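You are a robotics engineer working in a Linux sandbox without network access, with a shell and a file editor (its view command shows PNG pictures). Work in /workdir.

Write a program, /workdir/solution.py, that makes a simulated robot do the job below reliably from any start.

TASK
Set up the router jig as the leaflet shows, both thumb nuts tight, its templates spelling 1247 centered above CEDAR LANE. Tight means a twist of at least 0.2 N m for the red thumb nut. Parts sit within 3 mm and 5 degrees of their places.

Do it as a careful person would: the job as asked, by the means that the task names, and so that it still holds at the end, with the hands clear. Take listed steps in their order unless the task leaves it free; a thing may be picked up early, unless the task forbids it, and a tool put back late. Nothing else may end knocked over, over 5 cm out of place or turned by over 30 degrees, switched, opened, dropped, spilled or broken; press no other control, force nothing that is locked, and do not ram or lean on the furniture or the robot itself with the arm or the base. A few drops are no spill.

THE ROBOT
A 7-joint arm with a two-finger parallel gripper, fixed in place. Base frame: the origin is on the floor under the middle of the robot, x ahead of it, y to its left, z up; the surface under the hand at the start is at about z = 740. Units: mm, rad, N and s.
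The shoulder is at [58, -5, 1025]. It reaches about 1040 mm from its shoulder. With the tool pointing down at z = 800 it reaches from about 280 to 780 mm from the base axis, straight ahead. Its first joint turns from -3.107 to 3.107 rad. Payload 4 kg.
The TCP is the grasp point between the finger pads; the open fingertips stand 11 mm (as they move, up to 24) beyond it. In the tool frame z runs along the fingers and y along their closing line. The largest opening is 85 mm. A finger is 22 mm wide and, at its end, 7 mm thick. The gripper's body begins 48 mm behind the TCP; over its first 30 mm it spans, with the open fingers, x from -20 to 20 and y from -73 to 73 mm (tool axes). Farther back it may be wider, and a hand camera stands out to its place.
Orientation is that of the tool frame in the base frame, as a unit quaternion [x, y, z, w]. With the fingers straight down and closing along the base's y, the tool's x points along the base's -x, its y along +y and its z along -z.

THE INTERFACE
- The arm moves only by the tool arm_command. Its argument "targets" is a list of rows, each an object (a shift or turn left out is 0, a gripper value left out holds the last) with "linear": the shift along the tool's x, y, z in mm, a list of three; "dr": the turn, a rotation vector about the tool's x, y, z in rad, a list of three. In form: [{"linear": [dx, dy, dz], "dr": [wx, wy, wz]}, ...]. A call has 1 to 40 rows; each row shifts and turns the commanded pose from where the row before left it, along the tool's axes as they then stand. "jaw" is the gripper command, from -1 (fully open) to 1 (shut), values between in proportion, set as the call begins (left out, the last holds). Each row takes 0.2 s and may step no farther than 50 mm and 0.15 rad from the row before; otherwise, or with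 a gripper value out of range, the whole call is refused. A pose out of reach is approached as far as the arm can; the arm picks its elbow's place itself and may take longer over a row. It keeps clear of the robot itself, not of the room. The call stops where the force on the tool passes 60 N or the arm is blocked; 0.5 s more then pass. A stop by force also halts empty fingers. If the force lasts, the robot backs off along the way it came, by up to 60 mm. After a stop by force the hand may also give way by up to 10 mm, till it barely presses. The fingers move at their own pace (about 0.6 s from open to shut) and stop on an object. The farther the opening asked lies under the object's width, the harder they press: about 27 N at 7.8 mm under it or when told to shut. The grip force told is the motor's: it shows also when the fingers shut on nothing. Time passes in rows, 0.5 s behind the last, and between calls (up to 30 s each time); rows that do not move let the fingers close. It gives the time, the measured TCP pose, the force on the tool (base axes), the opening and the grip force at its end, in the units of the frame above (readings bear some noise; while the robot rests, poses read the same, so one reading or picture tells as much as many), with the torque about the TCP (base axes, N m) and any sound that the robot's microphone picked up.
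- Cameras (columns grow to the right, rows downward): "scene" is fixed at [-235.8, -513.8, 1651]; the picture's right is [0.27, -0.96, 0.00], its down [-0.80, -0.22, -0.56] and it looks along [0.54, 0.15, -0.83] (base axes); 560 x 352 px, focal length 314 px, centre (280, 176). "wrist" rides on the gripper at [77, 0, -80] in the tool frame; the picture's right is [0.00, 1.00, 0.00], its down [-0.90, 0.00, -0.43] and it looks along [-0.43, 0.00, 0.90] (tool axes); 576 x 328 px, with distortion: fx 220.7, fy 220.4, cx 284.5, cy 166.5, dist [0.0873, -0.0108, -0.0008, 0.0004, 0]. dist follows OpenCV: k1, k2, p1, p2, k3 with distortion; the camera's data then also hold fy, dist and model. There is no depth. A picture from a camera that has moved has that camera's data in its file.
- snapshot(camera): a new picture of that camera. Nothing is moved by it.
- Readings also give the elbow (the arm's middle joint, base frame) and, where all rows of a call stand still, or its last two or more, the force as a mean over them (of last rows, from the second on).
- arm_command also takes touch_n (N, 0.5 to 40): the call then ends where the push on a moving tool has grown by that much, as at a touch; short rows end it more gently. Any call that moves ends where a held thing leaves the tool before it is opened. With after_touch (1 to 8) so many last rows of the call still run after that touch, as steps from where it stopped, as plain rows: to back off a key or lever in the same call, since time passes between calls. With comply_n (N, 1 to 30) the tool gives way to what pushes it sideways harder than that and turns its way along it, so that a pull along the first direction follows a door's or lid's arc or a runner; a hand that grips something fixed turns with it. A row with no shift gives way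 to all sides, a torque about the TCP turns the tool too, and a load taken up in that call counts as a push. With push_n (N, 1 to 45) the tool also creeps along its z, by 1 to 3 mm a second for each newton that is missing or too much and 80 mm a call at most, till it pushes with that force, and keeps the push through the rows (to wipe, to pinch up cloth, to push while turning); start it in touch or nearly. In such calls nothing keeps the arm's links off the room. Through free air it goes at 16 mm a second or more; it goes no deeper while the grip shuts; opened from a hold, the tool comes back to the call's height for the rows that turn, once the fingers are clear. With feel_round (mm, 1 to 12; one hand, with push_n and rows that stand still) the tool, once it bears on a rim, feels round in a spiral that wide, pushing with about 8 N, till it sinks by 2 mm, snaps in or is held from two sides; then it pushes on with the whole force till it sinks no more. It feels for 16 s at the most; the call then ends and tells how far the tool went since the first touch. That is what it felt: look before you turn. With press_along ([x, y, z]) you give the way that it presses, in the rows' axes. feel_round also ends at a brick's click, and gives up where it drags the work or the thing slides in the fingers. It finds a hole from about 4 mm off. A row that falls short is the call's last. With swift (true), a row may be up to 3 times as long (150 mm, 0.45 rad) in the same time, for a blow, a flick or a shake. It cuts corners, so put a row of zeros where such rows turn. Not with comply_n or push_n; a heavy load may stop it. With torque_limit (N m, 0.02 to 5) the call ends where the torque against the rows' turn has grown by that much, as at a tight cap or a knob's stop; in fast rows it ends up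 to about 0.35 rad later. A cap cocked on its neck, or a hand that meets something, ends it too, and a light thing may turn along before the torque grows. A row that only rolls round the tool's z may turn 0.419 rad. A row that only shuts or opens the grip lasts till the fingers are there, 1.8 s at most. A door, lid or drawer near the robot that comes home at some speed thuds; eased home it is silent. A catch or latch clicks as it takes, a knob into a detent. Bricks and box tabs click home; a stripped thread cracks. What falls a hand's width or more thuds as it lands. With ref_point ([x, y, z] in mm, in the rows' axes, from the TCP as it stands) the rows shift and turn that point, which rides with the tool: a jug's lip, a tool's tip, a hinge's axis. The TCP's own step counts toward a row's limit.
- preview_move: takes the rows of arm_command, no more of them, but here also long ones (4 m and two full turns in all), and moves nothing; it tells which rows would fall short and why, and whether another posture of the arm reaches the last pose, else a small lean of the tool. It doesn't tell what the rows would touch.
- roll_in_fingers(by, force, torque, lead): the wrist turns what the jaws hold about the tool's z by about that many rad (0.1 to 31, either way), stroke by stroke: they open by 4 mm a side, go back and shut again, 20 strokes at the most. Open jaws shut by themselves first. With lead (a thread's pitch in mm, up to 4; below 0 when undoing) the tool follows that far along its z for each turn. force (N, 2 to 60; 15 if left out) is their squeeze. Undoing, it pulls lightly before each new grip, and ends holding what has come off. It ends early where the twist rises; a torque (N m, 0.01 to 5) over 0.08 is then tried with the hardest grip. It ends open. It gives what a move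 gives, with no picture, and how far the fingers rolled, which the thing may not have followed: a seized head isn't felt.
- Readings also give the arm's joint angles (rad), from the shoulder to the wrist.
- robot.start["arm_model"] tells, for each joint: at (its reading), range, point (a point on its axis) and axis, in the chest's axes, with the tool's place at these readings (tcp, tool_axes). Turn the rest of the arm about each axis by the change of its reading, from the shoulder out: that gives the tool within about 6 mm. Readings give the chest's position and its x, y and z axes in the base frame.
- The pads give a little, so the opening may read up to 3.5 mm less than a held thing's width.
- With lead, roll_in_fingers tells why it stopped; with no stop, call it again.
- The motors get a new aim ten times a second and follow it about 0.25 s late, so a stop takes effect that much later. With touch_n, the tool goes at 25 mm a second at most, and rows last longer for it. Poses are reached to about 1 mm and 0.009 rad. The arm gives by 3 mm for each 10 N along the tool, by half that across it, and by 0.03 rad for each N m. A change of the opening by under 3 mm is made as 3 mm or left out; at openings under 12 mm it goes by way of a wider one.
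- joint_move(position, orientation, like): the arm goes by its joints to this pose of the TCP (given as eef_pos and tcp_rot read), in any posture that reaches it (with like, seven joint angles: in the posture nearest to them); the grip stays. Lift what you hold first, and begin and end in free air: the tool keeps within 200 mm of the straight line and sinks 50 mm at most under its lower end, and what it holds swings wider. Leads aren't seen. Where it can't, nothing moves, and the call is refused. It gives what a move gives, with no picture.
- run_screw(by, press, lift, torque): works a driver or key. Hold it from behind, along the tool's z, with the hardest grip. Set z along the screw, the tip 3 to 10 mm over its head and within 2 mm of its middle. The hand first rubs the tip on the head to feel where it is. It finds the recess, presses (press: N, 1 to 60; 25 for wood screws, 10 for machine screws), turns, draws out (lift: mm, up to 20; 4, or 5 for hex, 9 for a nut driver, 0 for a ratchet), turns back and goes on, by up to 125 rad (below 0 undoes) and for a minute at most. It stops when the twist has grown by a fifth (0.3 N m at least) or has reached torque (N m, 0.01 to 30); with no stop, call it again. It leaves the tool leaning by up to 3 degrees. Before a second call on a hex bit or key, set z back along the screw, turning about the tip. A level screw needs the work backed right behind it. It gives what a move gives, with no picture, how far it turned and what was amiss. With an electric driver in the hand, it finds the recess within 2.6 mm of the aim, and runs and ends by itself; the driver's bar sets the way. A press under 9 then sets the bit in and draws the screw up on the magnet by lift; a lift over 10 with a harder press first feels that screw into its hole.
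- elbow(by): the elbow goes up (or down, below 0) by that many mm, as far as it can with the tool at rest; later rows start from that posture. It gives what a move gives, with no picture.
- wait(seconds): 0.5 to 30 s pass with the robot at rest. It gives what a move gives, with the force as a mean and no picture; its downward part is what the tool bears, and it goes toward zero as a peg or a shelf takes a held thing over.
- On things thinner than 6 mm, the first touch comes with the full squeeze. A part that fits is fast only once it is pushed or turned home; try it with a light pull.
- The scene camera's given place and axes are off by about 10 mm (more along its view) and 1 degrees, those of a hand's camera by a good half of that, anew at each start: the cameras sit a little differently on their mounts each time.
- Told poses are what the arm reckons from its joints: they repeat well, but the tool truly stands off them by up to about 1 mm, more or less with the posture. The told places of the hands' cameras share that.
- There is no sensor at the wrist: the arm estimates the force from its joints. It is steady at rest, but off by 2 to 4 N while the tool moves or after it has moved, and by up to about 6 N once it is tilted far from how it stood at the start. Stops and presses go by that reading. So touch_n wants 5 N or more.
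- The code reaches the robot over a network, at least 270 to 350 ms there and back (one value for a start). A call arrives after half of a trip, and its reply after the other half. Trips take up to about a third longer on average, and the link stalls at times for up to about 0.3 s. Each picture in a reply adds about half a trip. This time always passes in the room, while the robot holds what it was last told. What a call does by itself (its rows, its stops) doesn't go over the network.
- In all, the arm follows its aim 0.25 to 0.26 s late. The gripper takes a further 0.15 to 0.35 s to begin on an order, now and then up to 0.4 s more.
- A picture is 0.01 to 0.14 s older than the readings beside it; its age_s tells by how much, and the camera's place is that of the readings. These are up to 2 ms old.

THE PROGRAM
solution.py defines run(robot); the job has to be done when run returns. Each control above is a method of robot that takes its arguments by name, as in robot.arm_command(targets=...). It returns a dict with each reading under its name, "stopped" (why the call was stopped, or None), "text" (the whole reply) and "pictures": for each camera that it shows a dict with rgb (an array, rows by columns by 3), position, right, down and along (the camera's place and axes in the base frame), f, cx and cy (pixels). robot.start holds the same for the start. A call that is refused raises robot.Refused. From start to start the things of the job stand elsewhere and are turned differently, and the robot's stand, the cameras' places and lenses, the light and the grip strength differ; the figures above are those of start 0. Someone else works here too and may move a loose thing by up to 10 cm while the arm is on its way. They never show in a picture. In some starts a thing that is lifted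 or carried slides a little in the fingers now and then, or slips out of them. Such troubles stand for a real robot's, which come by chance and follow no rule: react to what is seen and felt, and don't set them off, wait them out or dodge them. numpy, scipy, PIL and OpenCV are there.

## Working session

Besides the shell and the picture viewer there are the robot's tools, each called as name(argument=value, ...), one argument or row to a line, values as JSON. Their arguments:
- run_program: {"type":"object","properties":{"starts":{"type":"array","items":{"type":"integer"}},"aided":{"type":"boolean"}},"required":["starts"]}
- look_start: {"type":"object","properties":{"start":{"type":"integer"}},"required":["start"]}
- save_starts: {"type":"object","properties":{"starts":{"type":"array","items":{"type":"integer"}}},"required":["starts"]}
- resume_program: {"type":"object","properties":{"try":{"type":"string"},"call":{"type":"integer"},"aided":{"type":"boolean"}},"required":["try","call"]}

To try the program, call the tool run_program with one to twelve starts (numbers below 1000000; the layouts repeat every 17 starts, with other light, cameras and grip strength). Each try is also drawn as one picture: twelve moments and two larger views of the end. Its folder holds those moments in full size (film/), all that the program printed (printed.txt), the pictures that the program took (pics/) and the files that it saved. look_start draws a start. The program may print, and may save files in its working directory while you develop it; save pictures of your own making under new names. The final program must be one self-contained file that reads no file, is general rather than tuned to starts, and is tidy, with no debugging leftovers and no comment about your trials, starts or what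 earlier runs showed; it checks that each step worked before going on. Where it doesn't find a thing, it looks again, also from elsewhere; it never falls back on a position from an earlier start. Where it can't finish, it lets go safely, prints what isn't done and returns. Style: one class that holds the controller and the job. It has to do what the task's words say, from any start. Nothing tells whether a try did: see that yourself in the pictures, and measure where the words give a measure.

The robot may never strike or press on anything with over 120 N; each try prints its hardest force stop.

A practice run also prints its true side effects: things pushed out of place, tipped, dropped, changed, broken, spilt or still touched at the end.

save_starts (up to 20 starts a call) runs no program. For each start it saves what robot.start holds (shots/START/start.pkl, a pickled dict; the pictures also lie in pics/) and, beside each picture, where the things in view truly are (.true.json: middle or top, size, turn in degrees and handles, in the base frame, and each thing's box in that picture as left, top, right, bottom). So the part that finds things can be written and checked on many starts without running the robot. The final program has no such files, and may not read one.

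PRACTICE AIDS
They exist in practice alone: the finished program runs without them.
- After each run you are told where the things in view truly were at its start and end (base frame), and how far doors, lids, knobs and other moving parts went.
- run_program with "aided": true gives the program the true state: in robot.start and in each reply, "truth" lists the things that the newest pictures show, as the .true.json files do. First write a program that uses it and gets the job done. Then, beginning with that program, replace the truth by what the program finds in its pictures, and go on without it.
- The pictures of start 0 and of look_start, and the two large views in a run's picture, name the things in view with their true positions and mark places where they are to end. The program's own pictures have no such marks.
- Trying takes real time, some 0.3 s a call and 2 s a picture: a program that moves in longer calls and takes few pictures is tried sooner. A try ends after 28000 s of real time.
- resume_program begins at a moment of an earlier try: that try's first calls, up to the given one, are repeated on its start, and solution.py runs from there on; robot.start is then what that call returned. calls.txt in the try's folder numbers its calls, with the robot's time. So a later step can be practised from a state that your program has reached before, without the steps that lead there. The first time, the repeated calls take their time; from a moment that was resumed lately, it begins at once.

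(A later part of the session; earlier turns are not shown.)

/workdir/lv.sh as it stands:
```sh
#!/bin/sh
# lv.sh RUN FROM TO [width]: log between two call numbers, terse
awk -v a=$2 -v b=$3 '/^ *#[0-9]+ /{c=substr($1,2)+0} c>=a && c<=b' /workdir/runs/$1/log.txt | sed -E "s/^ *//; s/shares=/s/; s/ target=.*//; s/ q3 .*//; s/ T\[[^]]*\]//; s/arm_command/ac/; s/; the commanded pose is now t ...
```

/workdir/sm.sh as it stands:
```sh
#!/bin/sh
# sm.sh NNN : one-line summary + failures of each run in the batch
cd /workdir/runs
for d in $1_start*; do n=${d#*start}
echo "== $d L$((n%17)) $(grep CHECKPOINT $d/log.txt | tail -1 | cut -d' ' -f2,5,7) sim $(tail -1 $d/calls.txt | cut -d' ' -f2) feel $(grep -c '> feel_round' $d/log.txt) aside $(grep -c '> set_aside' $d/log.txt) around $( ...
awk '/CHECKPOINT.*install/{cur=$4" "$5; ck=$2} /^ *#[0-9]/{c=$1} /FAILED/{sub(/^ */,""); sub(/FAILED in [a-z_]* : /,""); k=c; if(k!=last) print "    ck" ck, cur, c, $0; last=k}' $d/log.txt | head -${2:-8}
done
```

run_program(
  starts=[300,301,302,303,304,305,306,307,308,309,310,311],
)

```text
start 300: the program ran to its end; ended at 1350 s after 506 calls; force stops 0; side effects: none; picture: runs/031_start300/film.png
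truly, at the start (base frame, mm): router jig bed middle [483.0, 78.0, 775.0], turned -90.0 degrees; narrow pin rail middle [248.0, 78.0, 764.0], turned -90.0 degrees; wide pin rail middle [299.0, 78.0, 764.0], turned -90.0 degrees; narrow pin rail middle [350.0, 78.0, 764.0], turned -90.0 degrees; clamp bar middle [578.0, 414.0, 751.0], turned -7.0 degrees; clamp bar middle [554.0, -282.0, 753.0], turned -179.0 degrees; number one template middle [390.0, 433.0, 753.0], turned -90.0 degrees; number two template middle [352.0, -218.0, 753.0], turned 167.0 degrees; number four template middle [281.0, 369.0, 753.0], turned 55.0 degrees; number seven template middle [398.0, -344.0, 753.0], turned -89.0 degrees; letter c template middle [316.0, -285.0, 753.0], turned -89.0 degrees; letter e template middle [274.0, 527.0, 753.0], turned -163.0 degrees; letter d template middle [480.0, -223.0, 753.0], turned -89.0 degrees; letter a template middle [518.0, 523.0, 753.0], turned 177.0 degrees; letter r template middle [285.0, -222.0, 753.0], turned 176.0 degrees; letter l template middle [308.0, 433.0, 753.0], turned -90.0 degrees
truly, at the end (base frame, mm): router jig bed middle [483.0, 78.0, 775.0], turned -90.0 degrees; narrow pin rail middle [378.0, 87.0, 747.0], turned -90.0 degrees; wide pin rail middle [483.0, 78.0, 787.0], turned -90.0 degrees; narrow pin rail middle [542.0, 78.0, 787.0], turned -90.0 degrees; clamp bar middle [578.0, 414.0, 751.0], turned -7.0 degrees; clamp bar middle [554.0, -282.0, 753.0], turned -179.0 degrees; number one template middle [390.0, 433.0, 753.0], turned -90.0 degrees; number two template middle [352.0, -218.0, 753.0], turned 167.0 degrees; number four template middle [281.0, 369.0, 753.0], turned 55.0 degrees; number seven template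 middle [398.0, -344.0, 753.0], turned -89.0 degrees; letter c template middle [316.0, -285.0, 753.0], turned -89.0 degrees; letter e template middle [274.0, 527.0, 753.0], turned -163.0 degrees; letter d template middle [480.0, -223.0, 753.0], turned -89.0 degrees; letter a template middle [518.0, 523.0, 753.0], turned 177.0 degrees; letter r template middle [285.0, -222.0, 753.0], turned 176.0 degrees; letter l template middle [308.0, 433.0, 753.0], turned -90.0 degrees
STEPFAIL narrow rail None the fingers did not close on it
Stopped, as the fingers did not close on it. Not done: narrow rail, clamp bar, clamp bar.

start 301: the program ran to its end; ended at 274 s after 94 calls; force stops 0; side effects: none; picture: runs/031_start301/film.png
truly, at the start (base frame, mm): router jig bed middle [483.0, -22.0, 775.0], turned -90.0 degrees; narrow pin rail middle [258.0, -36.0, 764.0], turned -90.0 degrees; wide pin rail middle [308.0, -36.0, 764.0], turned -90.0 degrees; narrow pin rail middle [360.0, -36.0, 764.0], turned -90.0 degrees; clamp bar middle [560.0, 357.0, 753.0], turned -159.0 degrees; clamp bar middle [546.0, -377.0, 753.0], turned -180.0 degrees; number one template middle [390.0, 333.0, 753.0], turned -90.0 degrees; number two template middle [390.0, -317.0, 753.0], turned -90.0 degrees; number four template middle [304.0, 249.0, 753.0], turned -144.0 degrees; number seven template middle [390.0, -437.0, 753.0], turned -90.0 degrees; letter c template middle [308.0, -377.0, 753.0], turned -90.0 degrees; letter e template middle [308.0, 393.0, 753.0], turned -90.0 degrees; letter d template middle [473.0, -317.0, 753.0], turned -90.0 degrees; letter a template middle [473.0, 273.0, 753.0], turned -90.0 degrees; letter r template middle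 [291.0, -322.0, 753.0], turned 111.0 degrees; letter l template middle [308.0, 333.0, 753.0], turned -90.0 degrees
truly, at the end (base frame, mm): router jig bed middle [483.0, -22.0, 775.0], turned -90.0 degrees; narrow pin rail middle [258.0, -36.0, 764.0], turned -90.0 degrees; wide pin rail middle [438.0, -35.0, 799.0], turned -90.0 degrees; narrow pin rail middle [360.0, -36.0, 764.0], turned -90.0 degrees; clamp bar middle [560.0, 357.0, 753.0], turned -159.0 degrees; clamp bar middle [546.0, -377.0, 753.0], turned -180.0 degrees; number one template middle [390.0, 333.0, 753.0], turned -90.0 degrees; number two template middle [390.0, -317.0, 753.0], turned -90.0 degrees; number four template middle [304.0, 249.0, 753.0], turned -144.0 degrees; number seven template middle [390.0, -437.0, 753.0], turned -90.0 degrees; letter c template middle [308.0, -377.0, 753.0], turned -90.0 degrees; letter e template middle [308.0, 393.0, 753.0], turned -90.0 degrees; letter d template middle [473.0, -317.0, 753.0], turned -90.0 degrees; letter a template middle [473.0, 273.0, 753.0], turned -90.0 degrees; letter r template middle [291.0, -322.0, 753.0], turned 111.0 degrees; letter l template middle [308.0, 333.0, 753.0], turned -90.0 degrees
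STEPFAIL wide rail None there is no room to put it down
Stopped, as there is no room to put it down. Not done: wide rail, narrow rail, narrow rail, clamp bar, clamp bar.

start 302: the program ran to its end; ended at 848 s after 223 calls; force stops 0; side effects: none; picture: runs/031_start302/film.png
truly, at the start (base frame, mm): router jig bed middle [432.0, -322.0, 775.0], turned -135.0 degrees; narrow pin rail middle [261.0, -168.0, 764.0], turned -133.0 degrees; wide pin rail middle [298.0, -203.0, 764.0], turned -133.0 degrees; narrow pin rail middle [335.0, -238.0, 764.0], turned -133.0 degrees; clamp bar middle [799.0, -35.0, 752.0], turned 109.0 degrees; clamp bar middle [226.0, -617.0, 753.0], turned 135.0 degrees; number one template middle [617.0, -5.0, 753.0], turned -135.0 degrees; number two template middle [158.0, -465.0, 753.0], turned -135.0 degrees; number four template middle [499.0, 0.0, 753.0], turned -83.0 degrees; number seven template middle [78.0, -558.0, 753.0], turned 101.0 degrees; letter c template middle [98.0, -431.0, 753.0], turned -54.0 degrees; letter e template middle [602.0, 95.0, 753.0], turned -135.0 degrees; letter d template middle [179.0, -554.0, 753.0], turned 141.0 degrees; letter a template middle [652.0, -151.0, 753.0], turned -60.0 degrees; letter r template middle [64.0, -362.0, 750.0], turned -25.0 degrees; letter l template middle [559.0, 53.0, 753.0], turned -135.0 degrees
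truly, at the end (base frame, mm): router jig bed middle [432.0, -322.0, 775.0], turned -135.0 degrees; narrow pin rail middle [355.0, -249.0, 747.0], turned -135.0 degrees; wide pin rail middle [432.0, -321.0, 787.0], turned -135.0 degrees; narrow pin rail middle [474.0, -363.0, 787.0], turned -135.0 degrees; clamp bar middle [799.0, -35.0, 752.0], turned 109.0 degrees; clamp bar middle [226.0, -617.0, 753.0], turned 135.0 degrees; number one template middle [617.0, -5.0, 753.0], turned -135.0 degrees; number four template middle [499.0, 0.0, 753.0], turned -83.0 degrees; letter e template middle [602.0, 95.0, 753.0], turned -135.0 degrees; letter a template middle [652.0, -151.0, 753.0], turned -60.0 degrees; letter r template middle [64.0, -362.0, 750.0], turned -25.0 degrees; letter l template middle [559.0, 53.0, 753.0], turned -135.0 degrees; letter n template middle [660.0, 37.0, 753.0], turned -135.0 degrees; red thumb nut middle [699.0, -21.0, 755.0], turned 35.0 degrees; first template board middle [637.0, -25.0, 744.0], turned -135.0 degrees; number five template middle [676.0, -64.0, 753.0], turned -135.0 degrees
STEPFAIL narrow rail None it is nowhere to be seen
Stopped, as it is nowhere to be seen. Not done: narrow rail, clamp bar, clamp bar.

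start 303: the program ran to its end; ended at 1998 s after 762 calls; force stops 0; side effects: none; picture: runs/031_start303/film.png
truly, at the start (base frame, mm): router jig bed middle [467.0, -357.0, 775.0], turned -135.0 degrees; narrow pin rail middle [312.0, -179.0, 764.0], turned -134.0 degrees; wide pin rail middle [349.0, -215.0, 764.0], turned -134.0 degrees; narrow pin rail middle [385.0, -250.0, 764.0], turned -134.0 degrees; clamp bar middle [763.0, -151.0, 753.0], turned 135.0 degrees; clamp bar middle [222.0, -713.0, 753.0], turned -67.0 degrees; number one template middle [653.0, -40.0, 753.0], turned -135.0 degrees; number two template middle [193.0, -500.0, 753.0], turned -135.0 degrees; number four template middle [552.0, -25.0, 753.0], turned -135.0 degrees; number seven template middle [108.0, -585.0, 753.0], turned -135.0 degrees; letter c template middle [93.0, -484.0, 753.0], turned -135.0 degrees; letter e template middle [625.0, 86.0, 753.0], turned -129.0 degrees; letter d template middle [233.0, -564.0, 753.0], turned 89.0 degrees; letter a template middle [669.0, -141.0, 753.0], turned -135.0 degrees; letter r template middle [135.0, -442.0, 753.0], turned -135.0 degrees; letter l template middle [595.0, 18.0, 753.0], turned -135.0 degrees
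truly, at the end (base frame, mm): router jig bed middle [467.0, -357.0, 775.0], turned -135.0 degrees; narrow pin rail middle [338.0, -379.0, 785.0], turned -137.0 degrees; wide pin rail middle [467.0, -357.0, 787.0], turned -135.0 degrees; narrow pin rail middle [454.0, -326.0, 785.0], turned -135.0 degrees; clamp bar middle [763.0, -151.0, 753.0], turned 135.0 degrees; clamp bar middle [222.0, -713.0, 753.0], turned -67.0 degrees; number one template middle [653.0, -40.0, 753.0], turned -135.0 degrees; number two template middle [193.0, -500.0, 753.0], turned -135.0 degrees; number four template middle [552.0, -25.0, 753.0], turned -135.0 degrees; number seven template middle [108.0, -585.0, 753.0], turned -135.0 degrees; letter c template middle [93.0, -484.0, 753.0], turned -135.0 degrees; letter e template middle [625.0, 86.0, 753.0], turned -129.0 degrees; letter d template middle [233.0, -564.0, 753.0], turned 89.0 degrees; letter a template middle [669.0, -141.0, 753.0], turned -135.0 degrees; letter r template middle [135.0, -442.0, 753.0], turned -135.0 degrees; letter l template middle [595.0, 18.0, 753.0], turned -135.0 degrees
STEPFAIL narrow rail None the fingers did not close on it
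Stopped, as the fingers did not close on it. Not done: narrow rail, clamp bar, clamp bar.

start 304: the program ran to its end; ended at 807 s after 298 calls; force stops 0; side effects: none; picture: runs/031_start304/film.png
truly, at the start (base frame, mm): router jig bed middle [467.0, -357.0, 775.0], turned -135.0 degrees; narrow pin rail middle [289.0, -204.0, 764.0], turned -133.0 degrees; wide pin rail middle [326.0, -239.0, 764.0], turned -133.0 degrees; narrow pin rail middle [363.0, -274.0, 764.0], turned -133.0 degrees; clamp bar middle [852.0, -101.0, 753.0], turned 149.0 degrees; clamp bar middle [238.0, -711.0, 753.0], turned -64.0 degrees; number one template middle [668.0, -38.0, 753.0], turned -133.0 degrees; number two template middle [311.0, -616.0, 753.0], turned -79.0 degrees; number four template middle [541.0, -6.0, 753.0], turned 166.0 degrees; number seven template middle [101.0, -587.0, 753.0], turned -134.0 degrees; letter c template middle [83.0, -487.0, 753.0], turned -134.0 degrees; letter e template middle [611.0, 108.0, 750.0], turned 56.0 degrees; letter d template middle [203.0, -603.0, 753.0], turned -24.0 degrees; letter a template middle [677.0, -152.0, 753.0], turned -54.0 degrees; letter r template middle [124.0, -444.0, 753.0], turned -134.0 degrees; letter l template middle [608.0, 18.0, 753.0], turned -133.0 degrees
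truly, at the end (base frame, mm): router jig bed middle [467.0, -357.0, 775.0], turned -135.0 degrees; narrow pin rail middle [425.0, -315.0, 787.0], turned -135.0 degrees; wide pin rail middle [467.0, -358.0, 787.0], turned -135.0 degrees; narrow pin rail middle [509.0, -400.0, 787.0], turned -135.0 degrees; clamp bar middle [612.0, -212.0, 794.0], turned 45.0 degrees; clamp bar middle [322.0, -502.0, 794.0], turned 45.0 degrees; number two template middle [311.0, -616.0, 753.0], turned -79.0 degrees; number seven template middle [101.0, -587.0, 753.0], turned -134.0 degrees; letter c template middle [83.0, -487.0, 753.0], turned -134.0 degrees; letter d template middle [203.0, -603.0, 753.0], turned -24.0 degrees; letter a template middle [677.0, -152.0, 753.0], turned -54.0 degrees; letter r template middle [124.0, -443.0, 753.0], turned -134.0 degrees; letter a template middle [142.0, -544.0, 753.0], turned -134.0 degrees; letter e template middle [41.0, -530.0, 753.0], turned -134.0 degrees; red thumb nut middle [808.0, -50.0, 755.0], turned 103.0 degrees; red thumb nut middle [236.0, -548.0, 755.0], turned 104.0 degrees
The jig is set up: 1247 above CEDAR LANE, both nuts tight.

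start 305: the program ran to its end; ended at 1437 s after 618 calls; force stops 0; side effects: none; picture: runs/031_start305/film.png
truly, at the start (base frame, mm): router jig bed middle [538.0, -357.0, 775.0], turned -135.0 degrees; narrow pin rail middle [372.0, -191.0, 764.0], turned -135.0 degrees; wide pin rail middle [408.0, -227.0, 764.0], turned -135.0 degrees; narrow pin rail middle [510.0, -216.0, 762.0], turned -136.0 degrees; clamp bar middle [834.0, -151.0, 753.0], turned 135.0 degrees; clamp bar middle [369.0, -671.0, 749.0], turned 135.0 degrees; number one template middle [723.0, -40.0, 753.0], turned -135.0 degrees; number two template middle [264.0, -504.0, 753.0], turned -137.0 degrees; number four template middle [597.0, -44.0, 753.0], turned 46.0 degrees; number seven template middle [175.0, -609.0, 753.0], turned -138.0 degrees; letter c template middle [164.0, -486.0, 753.0], turned -137.0 degrees; letter e template middle [744.0, 89.0, 750.0], turned -148.0 degrees; letter d template middle [314.0, -586.0, 753.0], turned -64.0 degrees; letter a template middle [740.0, -141.0, 753.0], turned -135.0 degrees; letter r template middle [207.0, -445.0, 753.0], turned -137.0 degrees; letter l template middle [650.0, 69.0, 753.0], turned -117.0 degrees
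truly, at the end (base frame, mm): router jig bed middle [538.0, -357.0, 775.0], turned -135.0 degrees; narrow pin rail middle [496.0, -315.0, 787.0], turned -135.0 degrees; wide pin rail middle [539.0, -357.0, 787.0], turned -135.0 degrees; narrow pin rail middle [581.0, -399.0, 787.0], turned 45.0 degrees; clamp bar middle [800.0, -182.0, 760.0], turned 113.0 degrees; clamp bar middle [646.0, -336.0, 795.0], turned -141.0 degrees; number one template middle [723.0, -40.0, 753.0], turned -135.0 degrees; number two template middle [264.0, -504.0, 753.0], turned -137.0 degrees; number four template middle [597.0, -44.0, 753.0], turned 46.0 degrees; number seven template middle [175.0, -609.0, 753.0], turned -138.0 degrees; letter c template middle [164.0, -486.0, 753.0], turned -137.0 degrees; letter e template middle [744.0, 89.0, 750.0], turned -148.0 degrees; letter d template middle [314.0, -586.0, 753.0], turned -64.0 degrees; letter a template middle [740.0, -141.0, 753.0], turned -135.0 degrees; letter r template middle [207.0, -445.0, 753.0], turned -137.0 degrees; letter l template middle [650.0, 69.0, 753.0], turned -117.0 degrees
STEPFAIL clamp bar None it is nowhere to be seen
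Stopped, as it is nowhere to be seen. Not done: clamp bar, clamp bar.

start 306: the program ran to its end; ended at 1184 s after 382 calls; force stops 0; side effects: none; picture: runs/031_start306/film.png
truly, at the start (base frame, mm): router jig bed middle [397.0, -357.0, 775.0], turned -135.0 degrees; narrow pin rail middle [230.0, -191.0, 764.0], turned -135.0 degrees; wide pin rail middle [266.0, -227.0, 764.0], turned -135.0 degrees; narrow pin rail middle [303.0, -263.0, 764.0], turned -135.0 degrees; clamp bar middle [692.0, -151.0, 753.0], turned 135.0 degrees; clamp bar middle [186.0, -658.0, 753.0], turned 137.0 degrees; number one template middle [582.0, -40.0, 753.0], turned -135.0 degrees; number two template middle [113.0, -508.0, 753.0], turned -133.0 degrees; number four template middle [455.0, -37.0, 753.0], turned 155.0 degrees; number seven template middle [31.0, -596.0, 753.0], turned -133.0 degrees; letter c template middle [29.0, -500.0, 753.0], turned 46.0 degrees; letter e template middle [566.0, 60.0, 753.0], turned -135.0 degrees; letter d template middle [153.0, -594.0, 753.0], turned -78.0 degrees; letter a template middle [598.0, -142.0, 753.0], turned -135.0 degrees; letter r template middle [53.0, -452.0, 753.0], turned -133.0 degrees; letter l template middle [487.0, 57.0, 751.0], turned -159.0 degrees
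truly, at the end (base frame, mm): router jig bed middle [397.0, -357.0, 775.0], turned -135.0 degrees; narrow pin rail middle [228.0, -186.0, 763.0], turned 45.0 degrees; wide pin rail middle [397.0, -358.0, 787.0], turned -135.0 degrees; narrow pin rail middle [439.0, -399.0, 787.0], turned -135.0 degrees; clamp bar middle [692.0, -151.0, 753.0], turned 135.0 degrees; clamp bar middle [186.0, -658.0, 753.0], turned 137.0 degrees; number one template middle [582.0, -40.0, 753.0], turned -135.0 degrees; number two template middle [113.0, -508.0, 753.0], turned -133.0 degrees; number four template middle [455.0, -37.0, 753.0], turned 155.0 degrees; number seven template middle [31.0, -596.0, 753.0], turned -133.0 degrees; letter e template middle [566.0, 60.0, 753.0], turned -135.0 degrees; letter d template middle [153.0, -594.0, 753.0], turned -78.0 degrees; letter a template middle [598.0, -142.0, 753.0], turned -135.0 degrees; letter l template middle [487.0, 57.0, 751.0], turned -159.0 degrees; letter a template middle [72.0, -552.0, 753.0], turned -133.0 degrees; letter n template middle [648.0, 25.0, 753.0], turned -62.0 degrees
STEPFAIL narrow rail None it is nowhere to be seen
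Stopped, as it is nowhere to be seen. Not done: narrow rail, clamp bar, clamp bar.

start 307: the program ran to its end; ended at 1098 s after 390 calls; force stops 0; side effects: none; picture: runs/031_start307/film.png
truly, at the start (base frame, mm): router jig bed middle [483.0, 78.0, 775.0], turned -90.0 degrees; narrow pin rail middle [258.0, 82.0, 764.0], turned -90.0 degrees; wide pin rail middle [309.0, 83.0, 764.0], turned -90.0 degrees; narrow pin rail middle [360.0, 83.0, 764.0], turned -90.0 degrees; clamp bar middle [554.0, 541.0, 752.0], turned -177.0 degrees; clamp bar middle [546.0, -288.0, 753.0], turned 178.0 degrees; number one template middle [390.0, 433.0, 753.0], turned -90.0 degrees; number two template middle [406.0, -222.0, 753.0], turned 97.0 degrees; number four template middle [308.0, 373.0, 753.0], turned -90.0 degrees; number seven template middle [504.0, -293.0, 753.0], turned -4.0 degrees; letter c template middle [299.0, -243.0, 753.0], turned -158.0 degrees; letter e template middle [289.0, 537.0, 751.0], turned -66.0 degrees; letter d template middle [475.0, -225.0, 753.0], turned -92.0 degrees; letter a template middle [473.0, 373.0, 753.0], turned -90.0 degrees; letter r template middle [381.0, -347.0, 753.0], turned -57.0 degrees; letter l template middle [308.0, 433.0, 753.0], turned -90.0 degrees
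truly, at the end (base frame, mm): router jig bed middle [483.0, 78.0, 775.0], turned -90.0 degrees; narrow pin rail middle [308.0, 84.0, 764.0], turned -90.0 degrees; wide pin rail middle [484.0, 79.0, 787.0], turned -90.0 degrees; narrow pin rail middle [377.0, 90.0, 751.0], turned -90.0 degrees; clamp bar middle [554.0, 541.0, 752.0], turned -177.0 degrees; clamp bar middle [546.0, -288.0, 753.0], turned 178.0 degrees; number one template middle [390.0, 433.0, 753.0], turned -90.0 degrees; number two template middle [406.0, -222.0, 753.0], turned 97.0 degrees; number four template middle [308.0, 373.0, 753.0], turned -90.0 degrees; number seven template middle [504.0, -293.0, 753.0], turned -4.0 degrees; letter c template middle [299.0, -243.0, 753.0], turned -158.0 degrees; letter e template middle [289.0, 537.0, 751.0], turned -66.0 degrees; letter d template middle [475.0, -225.0, 753.0], turned -92.0 degrees; letter a template middle [473.0, 373.0, 753.0], turned -90.0 degrees; letter r template middle [381.0, -347.0, 753.0], turned -57.0 degrees; letter l template middle [308.0, 433.0, 753.0], turned -90.0 degrees
STEPFAIL narrow rail None there is no room to put it down
Stopped, as there is no room to put it down. Not done: narrow rail, narrow rail, clamp bar, clamp bar.

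start 308: the program ran to its end; ended at 894 s after 384 calls; force stops 0; side effects: none; picture: runs/031_start308/film.png
truly, at the start (base frame, mm): router jig bed middle [397.0, -428.0, 775.0], turned -135.0 degrees; narrow pin rail middle [365.0, -125.0, 763.0], turned 44.0 degrees; wide pin rail middle [273.0, -281.0, 764.0], turned -138.0 degrees; narrow pin rail middle [307.0, -319.0, 764.0], turned -138.0 degrees; clamp bar middle [692.0, -221.0, 753.0], turned 135.0 degrees; clamp bar middle [159.0, -782.0, 753.0], turned -162.0 degrees; number one template middle [582.0, -111.0, 753.0], turned -135.0 degrees; number two template middle [108.0, -562.0, 753.0], turned -131.0 degrees; number four template middle [482.0, -96.0, 753.0], turned -135.0 degrees; number seven template middle [77.0, -687.0, 753.0], turned 60.0 degrees; letter c template middle [7.0, -554.0, 753.0], turned -131.0 degrees; letter e template middle [594.0, 20.0, 752.0], turned -90.0 degrees; letter d template middle [142.0, -631.0, 753.0], turned 129.0 degrees; letter a template middle [598.0, -212.0, 753.0], turned -135.0 degrees; letter r template middle [46.0, -509.0, 753.0], turned -131.0 degrees; letter l template middle [524.0, -53.0, 753.0], turned -135.0 degrees
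truly, at the end (base frame, mm): router jig bed middle [397.0, -428.0, 775.0], turned -135.0 degrees; narrow pin rail middle [360.0, -122.0, 763.0], turned 43.0 degrees; wide pin rail middle [329.0, -344.0, 760.0], turned -135.0 degrees; narrow pin rail middle [297.0, -340.0, 761.0], turned -136.0 degrees; clamp bar middle [692.0, -221.0, 753.0], turned 135.0 degrees; clamp bar middle [159.0, -782.0, 753.0], turned -162.0 degrees; number one template middle [582.0, -111.0, 753.0], turned -135.0 degrees; number two template middle [108.0, -562.0, 753.0], turned -131.0 degrees; number four template middle [482.0, -96.0, 753.0], turned -135.0 degrees; number seven template middle [77.0, -687.0, 753.0], turned 60.0 degrees; letter c template middle [7.0, -554.0, 753.0], turned -131.0 degrees; letter e template middle [594.0, 20.0, 752.0], turned -90.0 degrees; letter d template middle [142.0, -631.0, 753.0], turned 129.0 degrees; letter a template middle [598.0, -212.0, 753.0], turned -135.0 degrees; letter r template middle [46.0, -509.0, 753.0], turned -131.0 degrees; letter l template middle [524.0, -53.0, 753.0], turned -135.0 degrees
STEPFAIL wide rail None the fingers met something
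Stopped, as the fingers met something. Not done: wide rail, narrow rail, narrow rail, clamp bar, clamp bar.

start 309: the program ran to its end; ended at 1287 s after 460 calls; force stops 0; side effects: none; picture: runs/031_start309/film.png
truly, at the start (base frame, mm): router jig bed middle [397.0, -357.0, 775.0], turned -135.0 degrees; narrow pin rail middle [214.0, -197.0, 764.0], turned -132.0 degrees; wide pin rail middle [252.0, -231.0, 764.0], turned -132.0 degrees; narrow pin rail middle [290.0, -265.0, 764.0], turned -132.0 degrees; clamp bar middle [692.0, -151.0, 753.0], turned 135.0 degrees; clamp bar middle [204.0, -688.0, 752.0], turned 115.0 degrees; number one template middle [582.0, -40.0, 753.0], turned -135.0 degrees; number two template middle [122.0, -500.0, 753.0], turned -135.0 degrees; number four template middle [482.0, -25.0, 753.0], turned -135.0 degrees; number seven template middle [-9.0, -567.0, 753.0], turned -31.0 degrees; letter c template middle [22.0, -484.0, 753.0], turned -135.0 degrees; letter e template middle [589.0, 71.0, 753.0], turned -55.0 degrees; letter d template middle [163.0, -600.0, 753.0], turned 41.0 degrees; letter a template middle [591.0, -149.0, 753.0], turned -67.0 degrees; letter r template middle [64.0, -442.0, 753.0], turned -135.0 degrees; letter l template middle [489.0, 55.0, 752.0], turned 49.0 degrees
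truly, at the end (base frame, mm): router jig bed middle [397.0, -357.0, 775.0], turned -135.0 degrees; narrow pin rail middle [355.0, -315.0, 787.0], turned 45.0 degrees; wide pin rail middle [396.0, -357.0, 787.0], turned -135.0 degrees; narrow pin rail middle [440.0, -399.0, 787.0], turned -135.0 degrees; clamp bar middle [542.0, -212.0, 794.0], turned 45.0 degrees; clamp bar middle [268.0, -572.0, 752.0], turned -167.0 degrees; number one template middle [582.0, -40.0, 753.0], turned -135.0 degrees; number two template middle [122.0, -500.0, 753.0], turned -135.0 degrees; number four template middle [482.0, -25.0, 753.0], turned -135.0 degrees; number seven template middle [-9.0, -567.0, 753.0], turned -31.0 degrees; letter c template middle [22.0, -484.0, 753.0], turned -135.0 degrees; letter e template middle [589.0, 71.0, 753.0], turned -55.0 degrees; letter d template middle [163.0, -600.0, 753.0], turned 41.0 degrees; letter a template middle [591.0, -149.0, 753.0], turned -67.0 degrees; letter r template middle [64.0, -442.0, 753.0], turned -135.0 degrees; letter l template middle [489.0, 55.0, 752.0], turned 49.0 degrees
STEPFAIL clamp bar None it is nowhere to be seen
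Stopped, as it is nowhere to be seen. Not done: clamp bar.

start 310: the program ran to its end; ended at 294 s after 82 calls; force stops 0; side effects: none; picture: runs/031_start310/film.png
truly, at the start (base frame, mm): router jig bed middle [483.0, 78.0, 775.0], turned -90.0 degrees; narrow pin rail middle [258.0, 64.0, 764.0], turned -91.0 degrees; wide pin rail middle [309.0, 64.0, 764.0], turned -91.0 degrees; narrow pin rail middle [360.0, 63.0, 764.0], turned -91.0 degrees; clamp bar middle [550.0, 499.0, 753.0], turned 172.0 degrees; clamp bar middle [546.0, -277.0, 753.0], turned -180.0 degrees; number one template middle [390.0, 433.0, 753.0], turned -90.0 degrees; number two template middle [358.0, -208.0, 753.0], turned 171.0 degrees; number four template middle [308.0, 373.0, 753.0], turned -90.0 degrees; number seven template middle [390.0, -337.0, 753.0], turned -90.0 degrees; letter c template middle [287.0, -258.0, 753.0], turned -116.0 degrees; letter e template middle [260.0, 490.0, 753.0], turned -75.0 degrees; letter d template middle [471.0, -286.0, 753.0], turned -74.0 degrees; letter a template middle [520.0, 342.0, 753.0], turned -100.0 degrees; letter r template middle [462.0, -210.0, 753.0], turned 33.0 degrees; letter l template middle [308.0, 433.0, 753.0], turned -90.0 degrees
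truly, at the end (base frame, mm): router jig bed middle [483.0, 78.0, 775.0], turned -90.0 degrees; narrow pin rail middle [258.0, 64.0, 764.0], turned -91.0 degrees; wide pin rail middle [331.0, 71.0, 777.0], turned -90.0 degrees; narrow pin rail middle [360.0, 63.0, 764.0], turned -91.0 degrees; clamp bar middle [550.0, 499.0, 753.0], turned 172.0 degrees; clamp bar middle [546.0, -277.0, 753.0], turned -180.0 degrees; number one template middle [390.0, 433.0, 753.0], turned -90.0 degrees; number two template middle [358.0, -208.0, 753.0], turned 171.0 degrees; number four template middle [308.0, 373.0, 753.0], turned -90.0 degrees; number seven template middle [390.0, -337.0, 753.0], turned -90.0 degrees; letter c template middle [287.0, -258.0, 753.0], turned -116.0 degrees; letter e template middle [260.0, 490.0, 753.0], turned -75.0 degrees; letter d template middle [471.0, -286.0, 753.0], turned -74.0 degrees; letter a template middle [520.0, 342.0, 753.0], turned -100.0 degrees; letter r template middle [462.0, -210.0, 753.0], turned 33.0 degrees; letter l template middle [308.0, 433.0, 753.0], turned -90.0 degrees
STEPFAIL wide rail None there is no room to put it down
Stopped, as there is no room to put it down. Not done: wide rail, narrow rail, narrow rail, clamp bar, clamp bar.

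start 311: the program ran to its end; ended at 1428 s after 549 calls; force stops 0; side effects: none; picture: runs/031_start311/film.png
truly, at the start (base frame, mm): router jig bed middle [361.0, -393.0, 775.0], turned -135.0 degrees; narrow pin rail middle [194.0, -239.0, 764.0], turned -134.0 degrees; wide pin rail middle [231.0, -275.0, 764.0], turned -134.0 degrees; narrow pin rail middle [268.0, -311.0, 764.0], turned -134.0 degrees; clamp bar middle [657.0, -186.0, 753.0], turned 135.0 degrees; clamp bar middle [132.0, -753.0, 753.0], turned 44.0 degrees; number one template middle [547.0, -76.0, 753.0], turned -135.0 degrees; number two template middle [189.0, -653.0, 753.0], turned 7.0 degrees; number four template middle [446.0, -60.0, 753.0], turned -135.0 degrees; number seven template middle [27.0, -672.0, 753.0], turned -28.0 degrees; letter c template middle [-14.0, -520.0, 753.0], turned -135.0 degrees; letter e template middle [530.0, 43.0, 753.0], turned 93.0 degrees; letter d template middle [146.0, -594.0, 753.0], turned -135.0 degrees; letter a template middle [552.0, -174.0, 753.0], turned -74.0 degrees; letter r template middle [29.0, -477.0, 753.0], turned -135.0 degrees; letter l template middle [468.0, 0.0, 753.0], turned 42.0 degrees
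truly, at the end (base frame, mm): router jig bed middle [361.0, -393.0, 775.0], turned -135.0 degrees; narrow pin rail middle [404.0, -435.0, 787.0], turned -135.0 degrees; wide pin rail middle [361.0, -393.0, 787.0], turned -135.0 degrees; narrow pin rail middle [277.0, -327.0, 749.0], turned -135.0 degrees; clamp bar middle [657.0, -186.0, 753.0], turned 135.0 degrees; clamp bar middle [132.0, -753.0, 753.0], turned 44.0 degrees; number one template middle [547.0, -76.0, 753.0], turned -135.0 degrees; number two template middle [189.0, -653.0, 753.0], turned 7.0 degrees; number four template middle [446.0, -60.0, 753.0], turned -135.0 degrees; number seven template middle [27.0, -672.0, 753.0], turned -28.0 degrees; letter c template middle [-14.0, -520.0, 753.0], turned -135.0 degrees; letter e template middle [530.0, 43.0, 753.0], turned 93.0 degrees; letter d template middle [146.0, -594.0, 753.0], turned -135.0 degrees; letter a template middle [552.0, -174.0, 753.0], turned -74.0 degrees; letter r template middle [29.0, -477.0, 753.0], turned -135.0 degrees; letter l template middle [468.0, 0.0, 753.0], turned 42.0 degrees
STEPFAIL narrow rail None the fingers met something
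Stopped, as the fingers met something. Not done: narrow rail, clamp bar, clamp bar.
```

```bash
cd /workdir; ./sm.sh 031 14 | cut -c1-130; ./lv.sh 031_start301 55 94 170
```

```text
== 031_start300 L11 505 1345s 115s sim 1349.4 feel 0 aside 0 around 4: Stopped, as the fingers did not close on it. Not done: narr
    ck42 [<wide rail>] #59 dropped on purpose
    ck98 [<narrow rail>] #112 a move was stopped: stopped in row 5: the held thing left the tool; the commanded pose is now the me
    ck98 [<narrow rail>] #139 dropped on purpose
    ck149 [<narrow rail>] #165 dropped on purpose
    ck149 [<narrow rail>] #187 the fingers did not close on it
    ck149 [<narrow rail>] #204 the fingers did not close on it
    ck149 [<narrow rail>] #222 the fingers met something
    ck149 [<narrow rail>] #239 the fingers did not close on it
    ck149 [<narrow rail>] #257 the fingers did not close on it
    ck149 [<narrow rail>] #274 the fingers did not close on it
    ck149 [<narrow rail>] #292 the fingers did not close on it
    ck149 [<narrow rail>] #310 the fingers did not close on it
    ck149 [<narrow rail>] #323 it is not seen under the hand
    ck149 [<narrow rail>] #342 the fingers met something
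== 031_start301 L12 94 486s 49s sim 273.4 feel 0 aside 18 around 1: Stopped, as there is no room to put it down. Not done: wide ra
    ck39 [<wide rail>] #57 dropped on purpose
    ck39 [<wide rail>] #73 it is not seen under the hand
    ck39 [<wide rail>] #90 there is no room to put it down
== 031_start302 L13 223 1489s 308s sim 848.1 feel 0 aside 0 around 4: Stopped, as it is nowhere to be seen. Not done: narrow rail,
    ck40 [<wide rail>] #59 dropped on purpose
    ck100 [<narrow rail>] #115 dropped on purpose
    ck125 [<narrow rail>] #143 dropped on purpose
    ck125 [<narrow rail>] #171 dropped on purpose
    ck125 [<narrow rail>] #222 it is nowhere to be seen
== 031_start303 L14 762 2313s 343s sim 1998.1 feel 9 aside 1 around 8: Stopped, as the fingers did not close on it. Not done: narr
    ck41 [<wide rail>] #60 dropped on purpose
    ck70 [<narrow rail>] #85 dropped on purpose
    ck70 [<narrow rail>] #109 dropped on purpose
    ck70 [<narrow rail>] #124 it is not seen under the hand
    ck70 [<narrow rail>] #138 the fingers did not close on it
    ck70 [<narrow rail>] #153 the fingers did not close on it
    ck70 [<narrow rail>] #169 the fingers did not close on it
    ck70 [<narrow rail>] #185 the fingers did not close on it
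    ck70 [<narrow rail>] #204 the fingers did not close on it
    ck70 [<narrow rail>] #222 it is no longer where it was
    ck70 [<narrow rail>] #239 it is no longer where it was
    ck281 [<narrow rail>] #326 it is not seen under the hand
    ck281 [<narrow rail>] #340 the fingers met something
    ck281 [<narrow rail>] #355 the fingers met something
== 031_start304 L15 298 1181s 144s sim 806.8 feel 1 aside 0 around 7: The jig is set up: 1247 above CEDAR LANE, both nuts tight.
    ck40 [<wide rail>] #58 dropped on purpose
    ck106 [<narrow rail>] #123 dropped on purpose
    ck133 [<narrow rail>] #151 dropped on purpose
    ck133 [<narrow rail>] #175 dropped on purpose
    ck208 [<clamp bar>] #225 dropped on purpose
    ck208 [<clamp bar>] #250 dropped on purpose
    ck264 [<clamp bar>] #283 dropped on purpose
== 031_start305 L16 618 1600s 175s sim 1437.1 feel 1 aside 3 around 10: Stopped, as it is nowhere to be seen. Not done: clamp bar,
    ck41 [<wide rail>] #59 dropped on purpose
    ck106 [<narrow rail>] #123 dropped on purpose
    ck106 [<narrow rail>] #142 the fingers did not close on it
    ck106 [<narrow rail>] #179 it is no longer where it was
    ck106 [<narrow rail>] #197 dropped on purpose
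    ck106 [<narrow rail>] #235 it is not seen under the hand
    ck106 [<narrow rail>] #254 the fingers did not close on it
    ck106 [<narrow rail>] #269 the fingers did not close on it
    ck106 [<narrow rail>] #286 it is no longer where it was
    ck106 [<narrow rail>] #325 the fingers did not close on it
    ck106 [<narrow rail>] #344 it is no longer where it was
    ck378 [<narrow rail>] #393 dropped on purpose
    ck378 [<narrow rail>] #417 dropped on purpose
    ck378 [<narrow rail>] #434 it is not seen under the hand
== 031_start306 L0 382 1745s 343s sim 1183.6 feel 0 aside 2 around 3: Stopped, as it is nowhere to be seen. Not done: narrow rail,
    ck41 [<wide rail>] #60 dropped on purpose
    ck99 [<narrow rail>] #117 dropped on purpose
    ck99 [<narrow rail>] #136 the fingers did not close on it
    ck99 [<narrow rail>] #151 the fingers did not close on it
    ck99 [<narrow rail>] #166 the fingers did not close on it
    ck99 [<narrow rail>] #177 it is not seen under the hand
    ck99 [<narrow rail>] #191 the fingers did not close on it
    ck99 [<narrow rail>] #235 dropped on purpose
    ck99 [<narrow rail>] #260 the fingers did not close on it
    ck99 [<narrow rail>] #278 the fingers did not close on it
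    ck341 [<narrow rail>] #381 it is nowhere to be seen
== 031_start307 L1 390 1316s 139s sim 1097.5 feel 0 aside 10 around 4: Stopped, as there is no room to put it down. Not done: narr
    ck41 [<wide rail>] #68 dropped on purpose
    ck104 [<narrow rail>] #120 dropped on purpose
    ck104 [<narrow rail>] #140 the fingers met something
    ck104 [<narrow rail>] #156 the fingers met something
    ck104 [<narrow rail>] #200 dropped on purpose
    ck104 [<narrow rail>] #248 the fingers did not close on it
    ck104 [<narrow rail>] #288 it is not seen under the hand
    ck104 [<narrow rail>] #309 it is no longer where it was
    ck104 [<narrow rail>] #326 the fingers met something
    ck104 [<narrow rail>] #345 the fingers met something
    ck104 [<narrow rail>] #366 the fingers did not close on it
    ck104 [<narrow rail>] #386 there is no room to put it down
== 031_start308 L2 384 1235s 138s sim 893.4 feel 0 aside 0 around 1: Stopped, as the fingers met something. Not done: wide rail, n
    ck38 [<wide rail>] #54 dropped on purpose
    ck38 [<wide rail>] #71 it is not seen under the hand
    ck38 [<wide rail>] #86 the fingers met something
    ck38 [<wide rail>] #101 the fingers met something
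    ck38 [<wide rail>] #117 the fingers did not close on it
    ck38 [<wide rail>] #134 the fingers did not close on it
    ck38 [<wide rail>] #152 the fingers did not close on it
    ck38 [<wide rail>] #168 the fingers met something
    ck38 [<wide rail>] #184 the fingers did not close on it
    ck38 [<wide rail>] #199 the fingers met something
    ck38 [<wide rail>] #216 the fingers did not close on it
    ck38 [<wide rail>] #232 the fingers met something
    ck38 [<wide rail>] #248 the fingers did not close on it
    ck38 [<wide rail>] #264 the fingers did not close on it
== 031_start309 L3 460 1572s 207s sim 1287.0 feel 0 aside 2 around 8: Stopped, as it is nowhere to be seen. Not done: clamp bar.
    ck41 [<wide rail>] #58 dropped on purpose
    ck68 [<narrow rail>] #85 dropped on purpose
    ck68 [<narrow rail>] #108 dropped on purpose
    ck141 [<narrow rail>] #159 dropped on purpose
    ck141 [<narrow rail>] #179 the fingers met something
    ck141 [<narrow rail>] #196 the fingers met something
    ck141 [<narrow rail>] #242 dropped on purpose
    ck141 [<narrow rail>] #264 the fingers met something
    ck141 [<narrow rail>] #308 the fingers did not close on it
    ck341 [<clamp bar>] #357 dropped on purpose
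    ck369 [<clamp bar>] #385 dropped on purpose
    ck369 [<clamp bar>] #411 dropped on purpose
    ck369 [<clamp bar>] #459 it is nowhere to be seen
== 031_start310 L4 82 582s 64s sim 293.9 feel 0 aside 19 around 1: Stopped, as there is no room to put it down. Not done: wide rai
    ck39 [<wide rail>] #57 dropped on purpose
    ck39 [<wide rail>] #78 there is no room to put it down
== 031_start311 L5 549 1774s 289s sim 1428.2 feel 0 aside 1 around 3: Stopped, as the fingers met something. Not done: narrow rail
    ck39 [<wide rail>] #55 dropped on purpose
    ck87 [<narrow rail>] #102 dropped on purpose
    ck87 [<narrow rail>] #146 dropped on purpose
    ck181 [<narrow rail>] #225 it is not seen under the hand
    ck181 [<narrow rail>] #245 the fingers met something
    ck181 [<narrow rail>] #260 the fingers met something
    ck181 [<narrow rail>] #279 the fingers met something
    ck181 [<narrow rail>] #294 the fingers met something
    ck181 [<narrow rail>] #310 the fingers met something
    ck181 [<narrow rail>] #326 the fingers met something
    ck181 [<narrow rail>] #341 the fingers met something
    ck181 [<narrow rail>] #357 the fingers met something
    ck181 [<narrow rail>] #378 the fingers met something
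    ck181 [<narrow rail>] #397 the fingers met something
#55 182s ac[7]  -> [413.0, -41.5, 851.8] F[-2.3, 0.9, -6.0] w42.8
#56 184s ac[4] {jaw: -0.11} -> [471.0, -30.8, 851.7] F[-0.3, -1.4, 0.4] w46.8
#57 185s ac[1] {jaw: 1.0} -> [471.4, -30.8, 852.4] F[-0.7, -1.5, -0.1] w0.0
DROP wide rail None (9.36 -40.63 58.44 yaw -179.93 pitch -0.12 roll -0.05) v 74
FAILED in insert : dropped on purpose
> recover []
> look_around [<wide rail (471.33 -26.24 837.58 y90.10 t0.23)>]
#58 191s joint_move  -> [431.9, -141.0, 1004.3] F[1.2, 1.5, -2.3] w0.0
#59 192s ac[1] {jaw: -1.0} -> [431.9, -141.1, 1004.1] F[1.5, 1.7, -2.2] w85.2
#61 196s joint_move  -> [431.5, 78.5, 1004.3] F[1.0, 1.7, -2.1] w85.2
#63 210s ac[5]  -> [443.1, 82.7, 856.1] F[0.1, 1.1, -2.2] w85.2
#65 214s joint_move  -> [443.2, -137.3, 856.6] F[0.7, 1.6, -0.8] w85.2
< find  <wide rail (441.12 -34.67 800.52 y90.00 t32.18)> 
#67 216s ac[1]  -> [446.8, -149.6, 867.2] F[0.5, 2.1, -1.1] w85.2
#69 221s joint_move  -> [356.5, 70.4, 867.2] F[1.2, -0.7, -0.9] w85.2
< locate   (127.99 -87.82 34.97 yaw 177.80 pitch -3.96 roll -17.21)
< plan  <hold=(0.00 -17.00 23.70 y-90.00 t180.00) opening=50.00 depth=8.50 cost=11.33> 
#71 228s joint_move  -> [490.4, -35.0, 857.1] F[1.3, 1.1, 0.5] w85.2
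#72 230s ac[3] {jaw: -0.18} -> [490.9, -34.9, 843.2] F[1.8, -1.0, 1.1] w50.5
< fit wide rail <(441.17 -35.08 799.93 y90.05 t34.23) score=0.00 s[0. 0. 0.]> 
#74 232s ac[3]  -> [490.7, -34.6, 866.8] F[0.7, -1.2, -0.7] w50.5
#75 236s joint_move  -> [443.7, -137.0, 865.9] F[2.4, 1.2, -2.5] w50.5
#76 238s ac[1] {jaw: -1.0} -> [443.1, -137.1, 857.0] F[2.2, -0.1, -1.8] w85.2
#78 242s joint_move  -> [443.2, 82.9, 856.6] F[0.9, -0.6, -2.9] w85.2
< find  <wide rail (441.17 -35.08 799.93 y90.05 t34.23)> 
#80 245s ac[3]  -> [356.4, 69.8, 866.5] F[-0.6, 2.1, -2.9] w85.2
#82 249s joint_move  -> [446.8, -150.7, 866.6] F[-1.1, 1.4, -2.1] w85.2
< locate   (13.06 -41.53 20.61 yaw 179.97 pitch -0.00 roll 34.34)
< plan  <hold=(0.00 17.00 23.70 y-90.00 t180.00) opening=50.00 depth=8.50 cost=11.33> 
#84 256s joint_move  -> [462.7, -34.8, 869.2] F[-1.6, -0.6, -0.4] w85.2
#85 258s ac[1] {jaw: -0.18} -> [462.8, -35.2, 861.4] F[0.3, -1.5, 1.4] w50.5
< fit wide rail <(440.64 -31.52 799.97 y90.48 t34.35) score=0.90 s[0.9  0.   0.23]> 
#87 260s ac[2] {touch_n: 12.0} -> [449.8, -35.1, 842.9] F[2.2, -2.8, 2.6] w50.5
#88 262s ac[6] {touch_n: 6.0} -> [440.2, -35.5, 828.8] F[1.8, -1.7, 2.6] w50.5
#89 264s ac[1] {jaw: 1.0} -> [440.6, -35.1, 829.1] F[1.7, -1.5, 2.0] w40.5
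#90 266s ac[4]  -> [441.1, -35.2, 843.6] F[0.8, -1.9, -6.7] w40.5
> recover []
> set_aside []
FAILED in set_aside : there is no room to put it down
FAILED in recover : there is no room to put it down
> recover []
> set_aside []
FAILED in set_aside : there is no room to put it down
FAILED in recover : there is no room to put it down
> recover []
> set_aside []
FAILED in set_aside : there is no room to put it down
FAILED in recover : there is no room to put it down
> recover []
> set_aside []
FAILED in set_aside : there is no room to put it down
FAILED in recover : there is no room to put it down
> recover []
> set_aside []
FAILED in set_aside : there is no room to put it down
FAILED in recover : there is no room to put it down
> recover []
> set_aside []
FAILED in set_aside : there is no room to put it down
FAILED in recover : there is no room to put it down
> recover []
> set_aside []
FAILED in set_aside : there is no room to put it down
FAILED in recover : there is no room to put it down
> recover []
> set_aside []
FAILED in set_aside : there is no room to put it down
FAILED in recover : there is no room to put it down
> recover []
> set_aside []
FAILED in set_aside : there is no room to put it down
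FAILED in recover : there is no room to put it down
> recover []
> set_aside []
FAILED in set_aside : there is no room to put it down
FAILED in recover : there is no room to put it down
> recover []
> set_aside []
FAILED in set_aside : there is no room to put it down
FAILED in recover : there is no room to put it down
> recover []
> set_aside []
FAILED in set_aside : there is no room to put it down
FAILED in recover : there is no room to put it down
> recover []
> set_aside []
FAILED in set_aside : there is no room to put it down
FAILED in recover : there is no room to put it down
> recover []
> set_aside []
FAILED in set_aside : there is no room to put it down
FAILED in recover : there is no room to put it down
> recover []
> set_aside []
FAILED in set_aside : there is no room to put it down
FAILED in recover : there is no room to put it down
> recover []
> set_aside []
FAILED in set_aside : there is no room to put it down
FAILED in recover : there is no room to put it down
> recover []
> set_aside []
FAILED in set_aside : there is no room to put it down
FAILED in recover : there is no room to put it down
FAILED in install : there is no room to put it down
STEPFAIL wide rail None there is no room to put it down
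> stand_clear []
> set_aside []
FAILED in set_aside : there is no room to put it down
#91 268s ac[40] {touch_n: 6.0} -> [440.4, -35.2, 832.8] F[2.5, -2.9, -2.3] w40.5
TEXT stopped in row 7: TOUCH
#92 270s ac[1] {jaw: -0.11} -> [440.6, -35.2, 833.0] F[3.0, -3.4, 1.4] w46.8
#93 272s ac[4]  -> [451.8, -35.7, 869.7] F[1.4, -0.4, -1.2] w46.8
< release  <wide rail (440.86 -35.22 803.38 y89.89 t34.35)> 
#94 273s ac[5]  -> [452.0, -35.1, 961.4] F[0.7, -1.9, 0.1] w47.2
```

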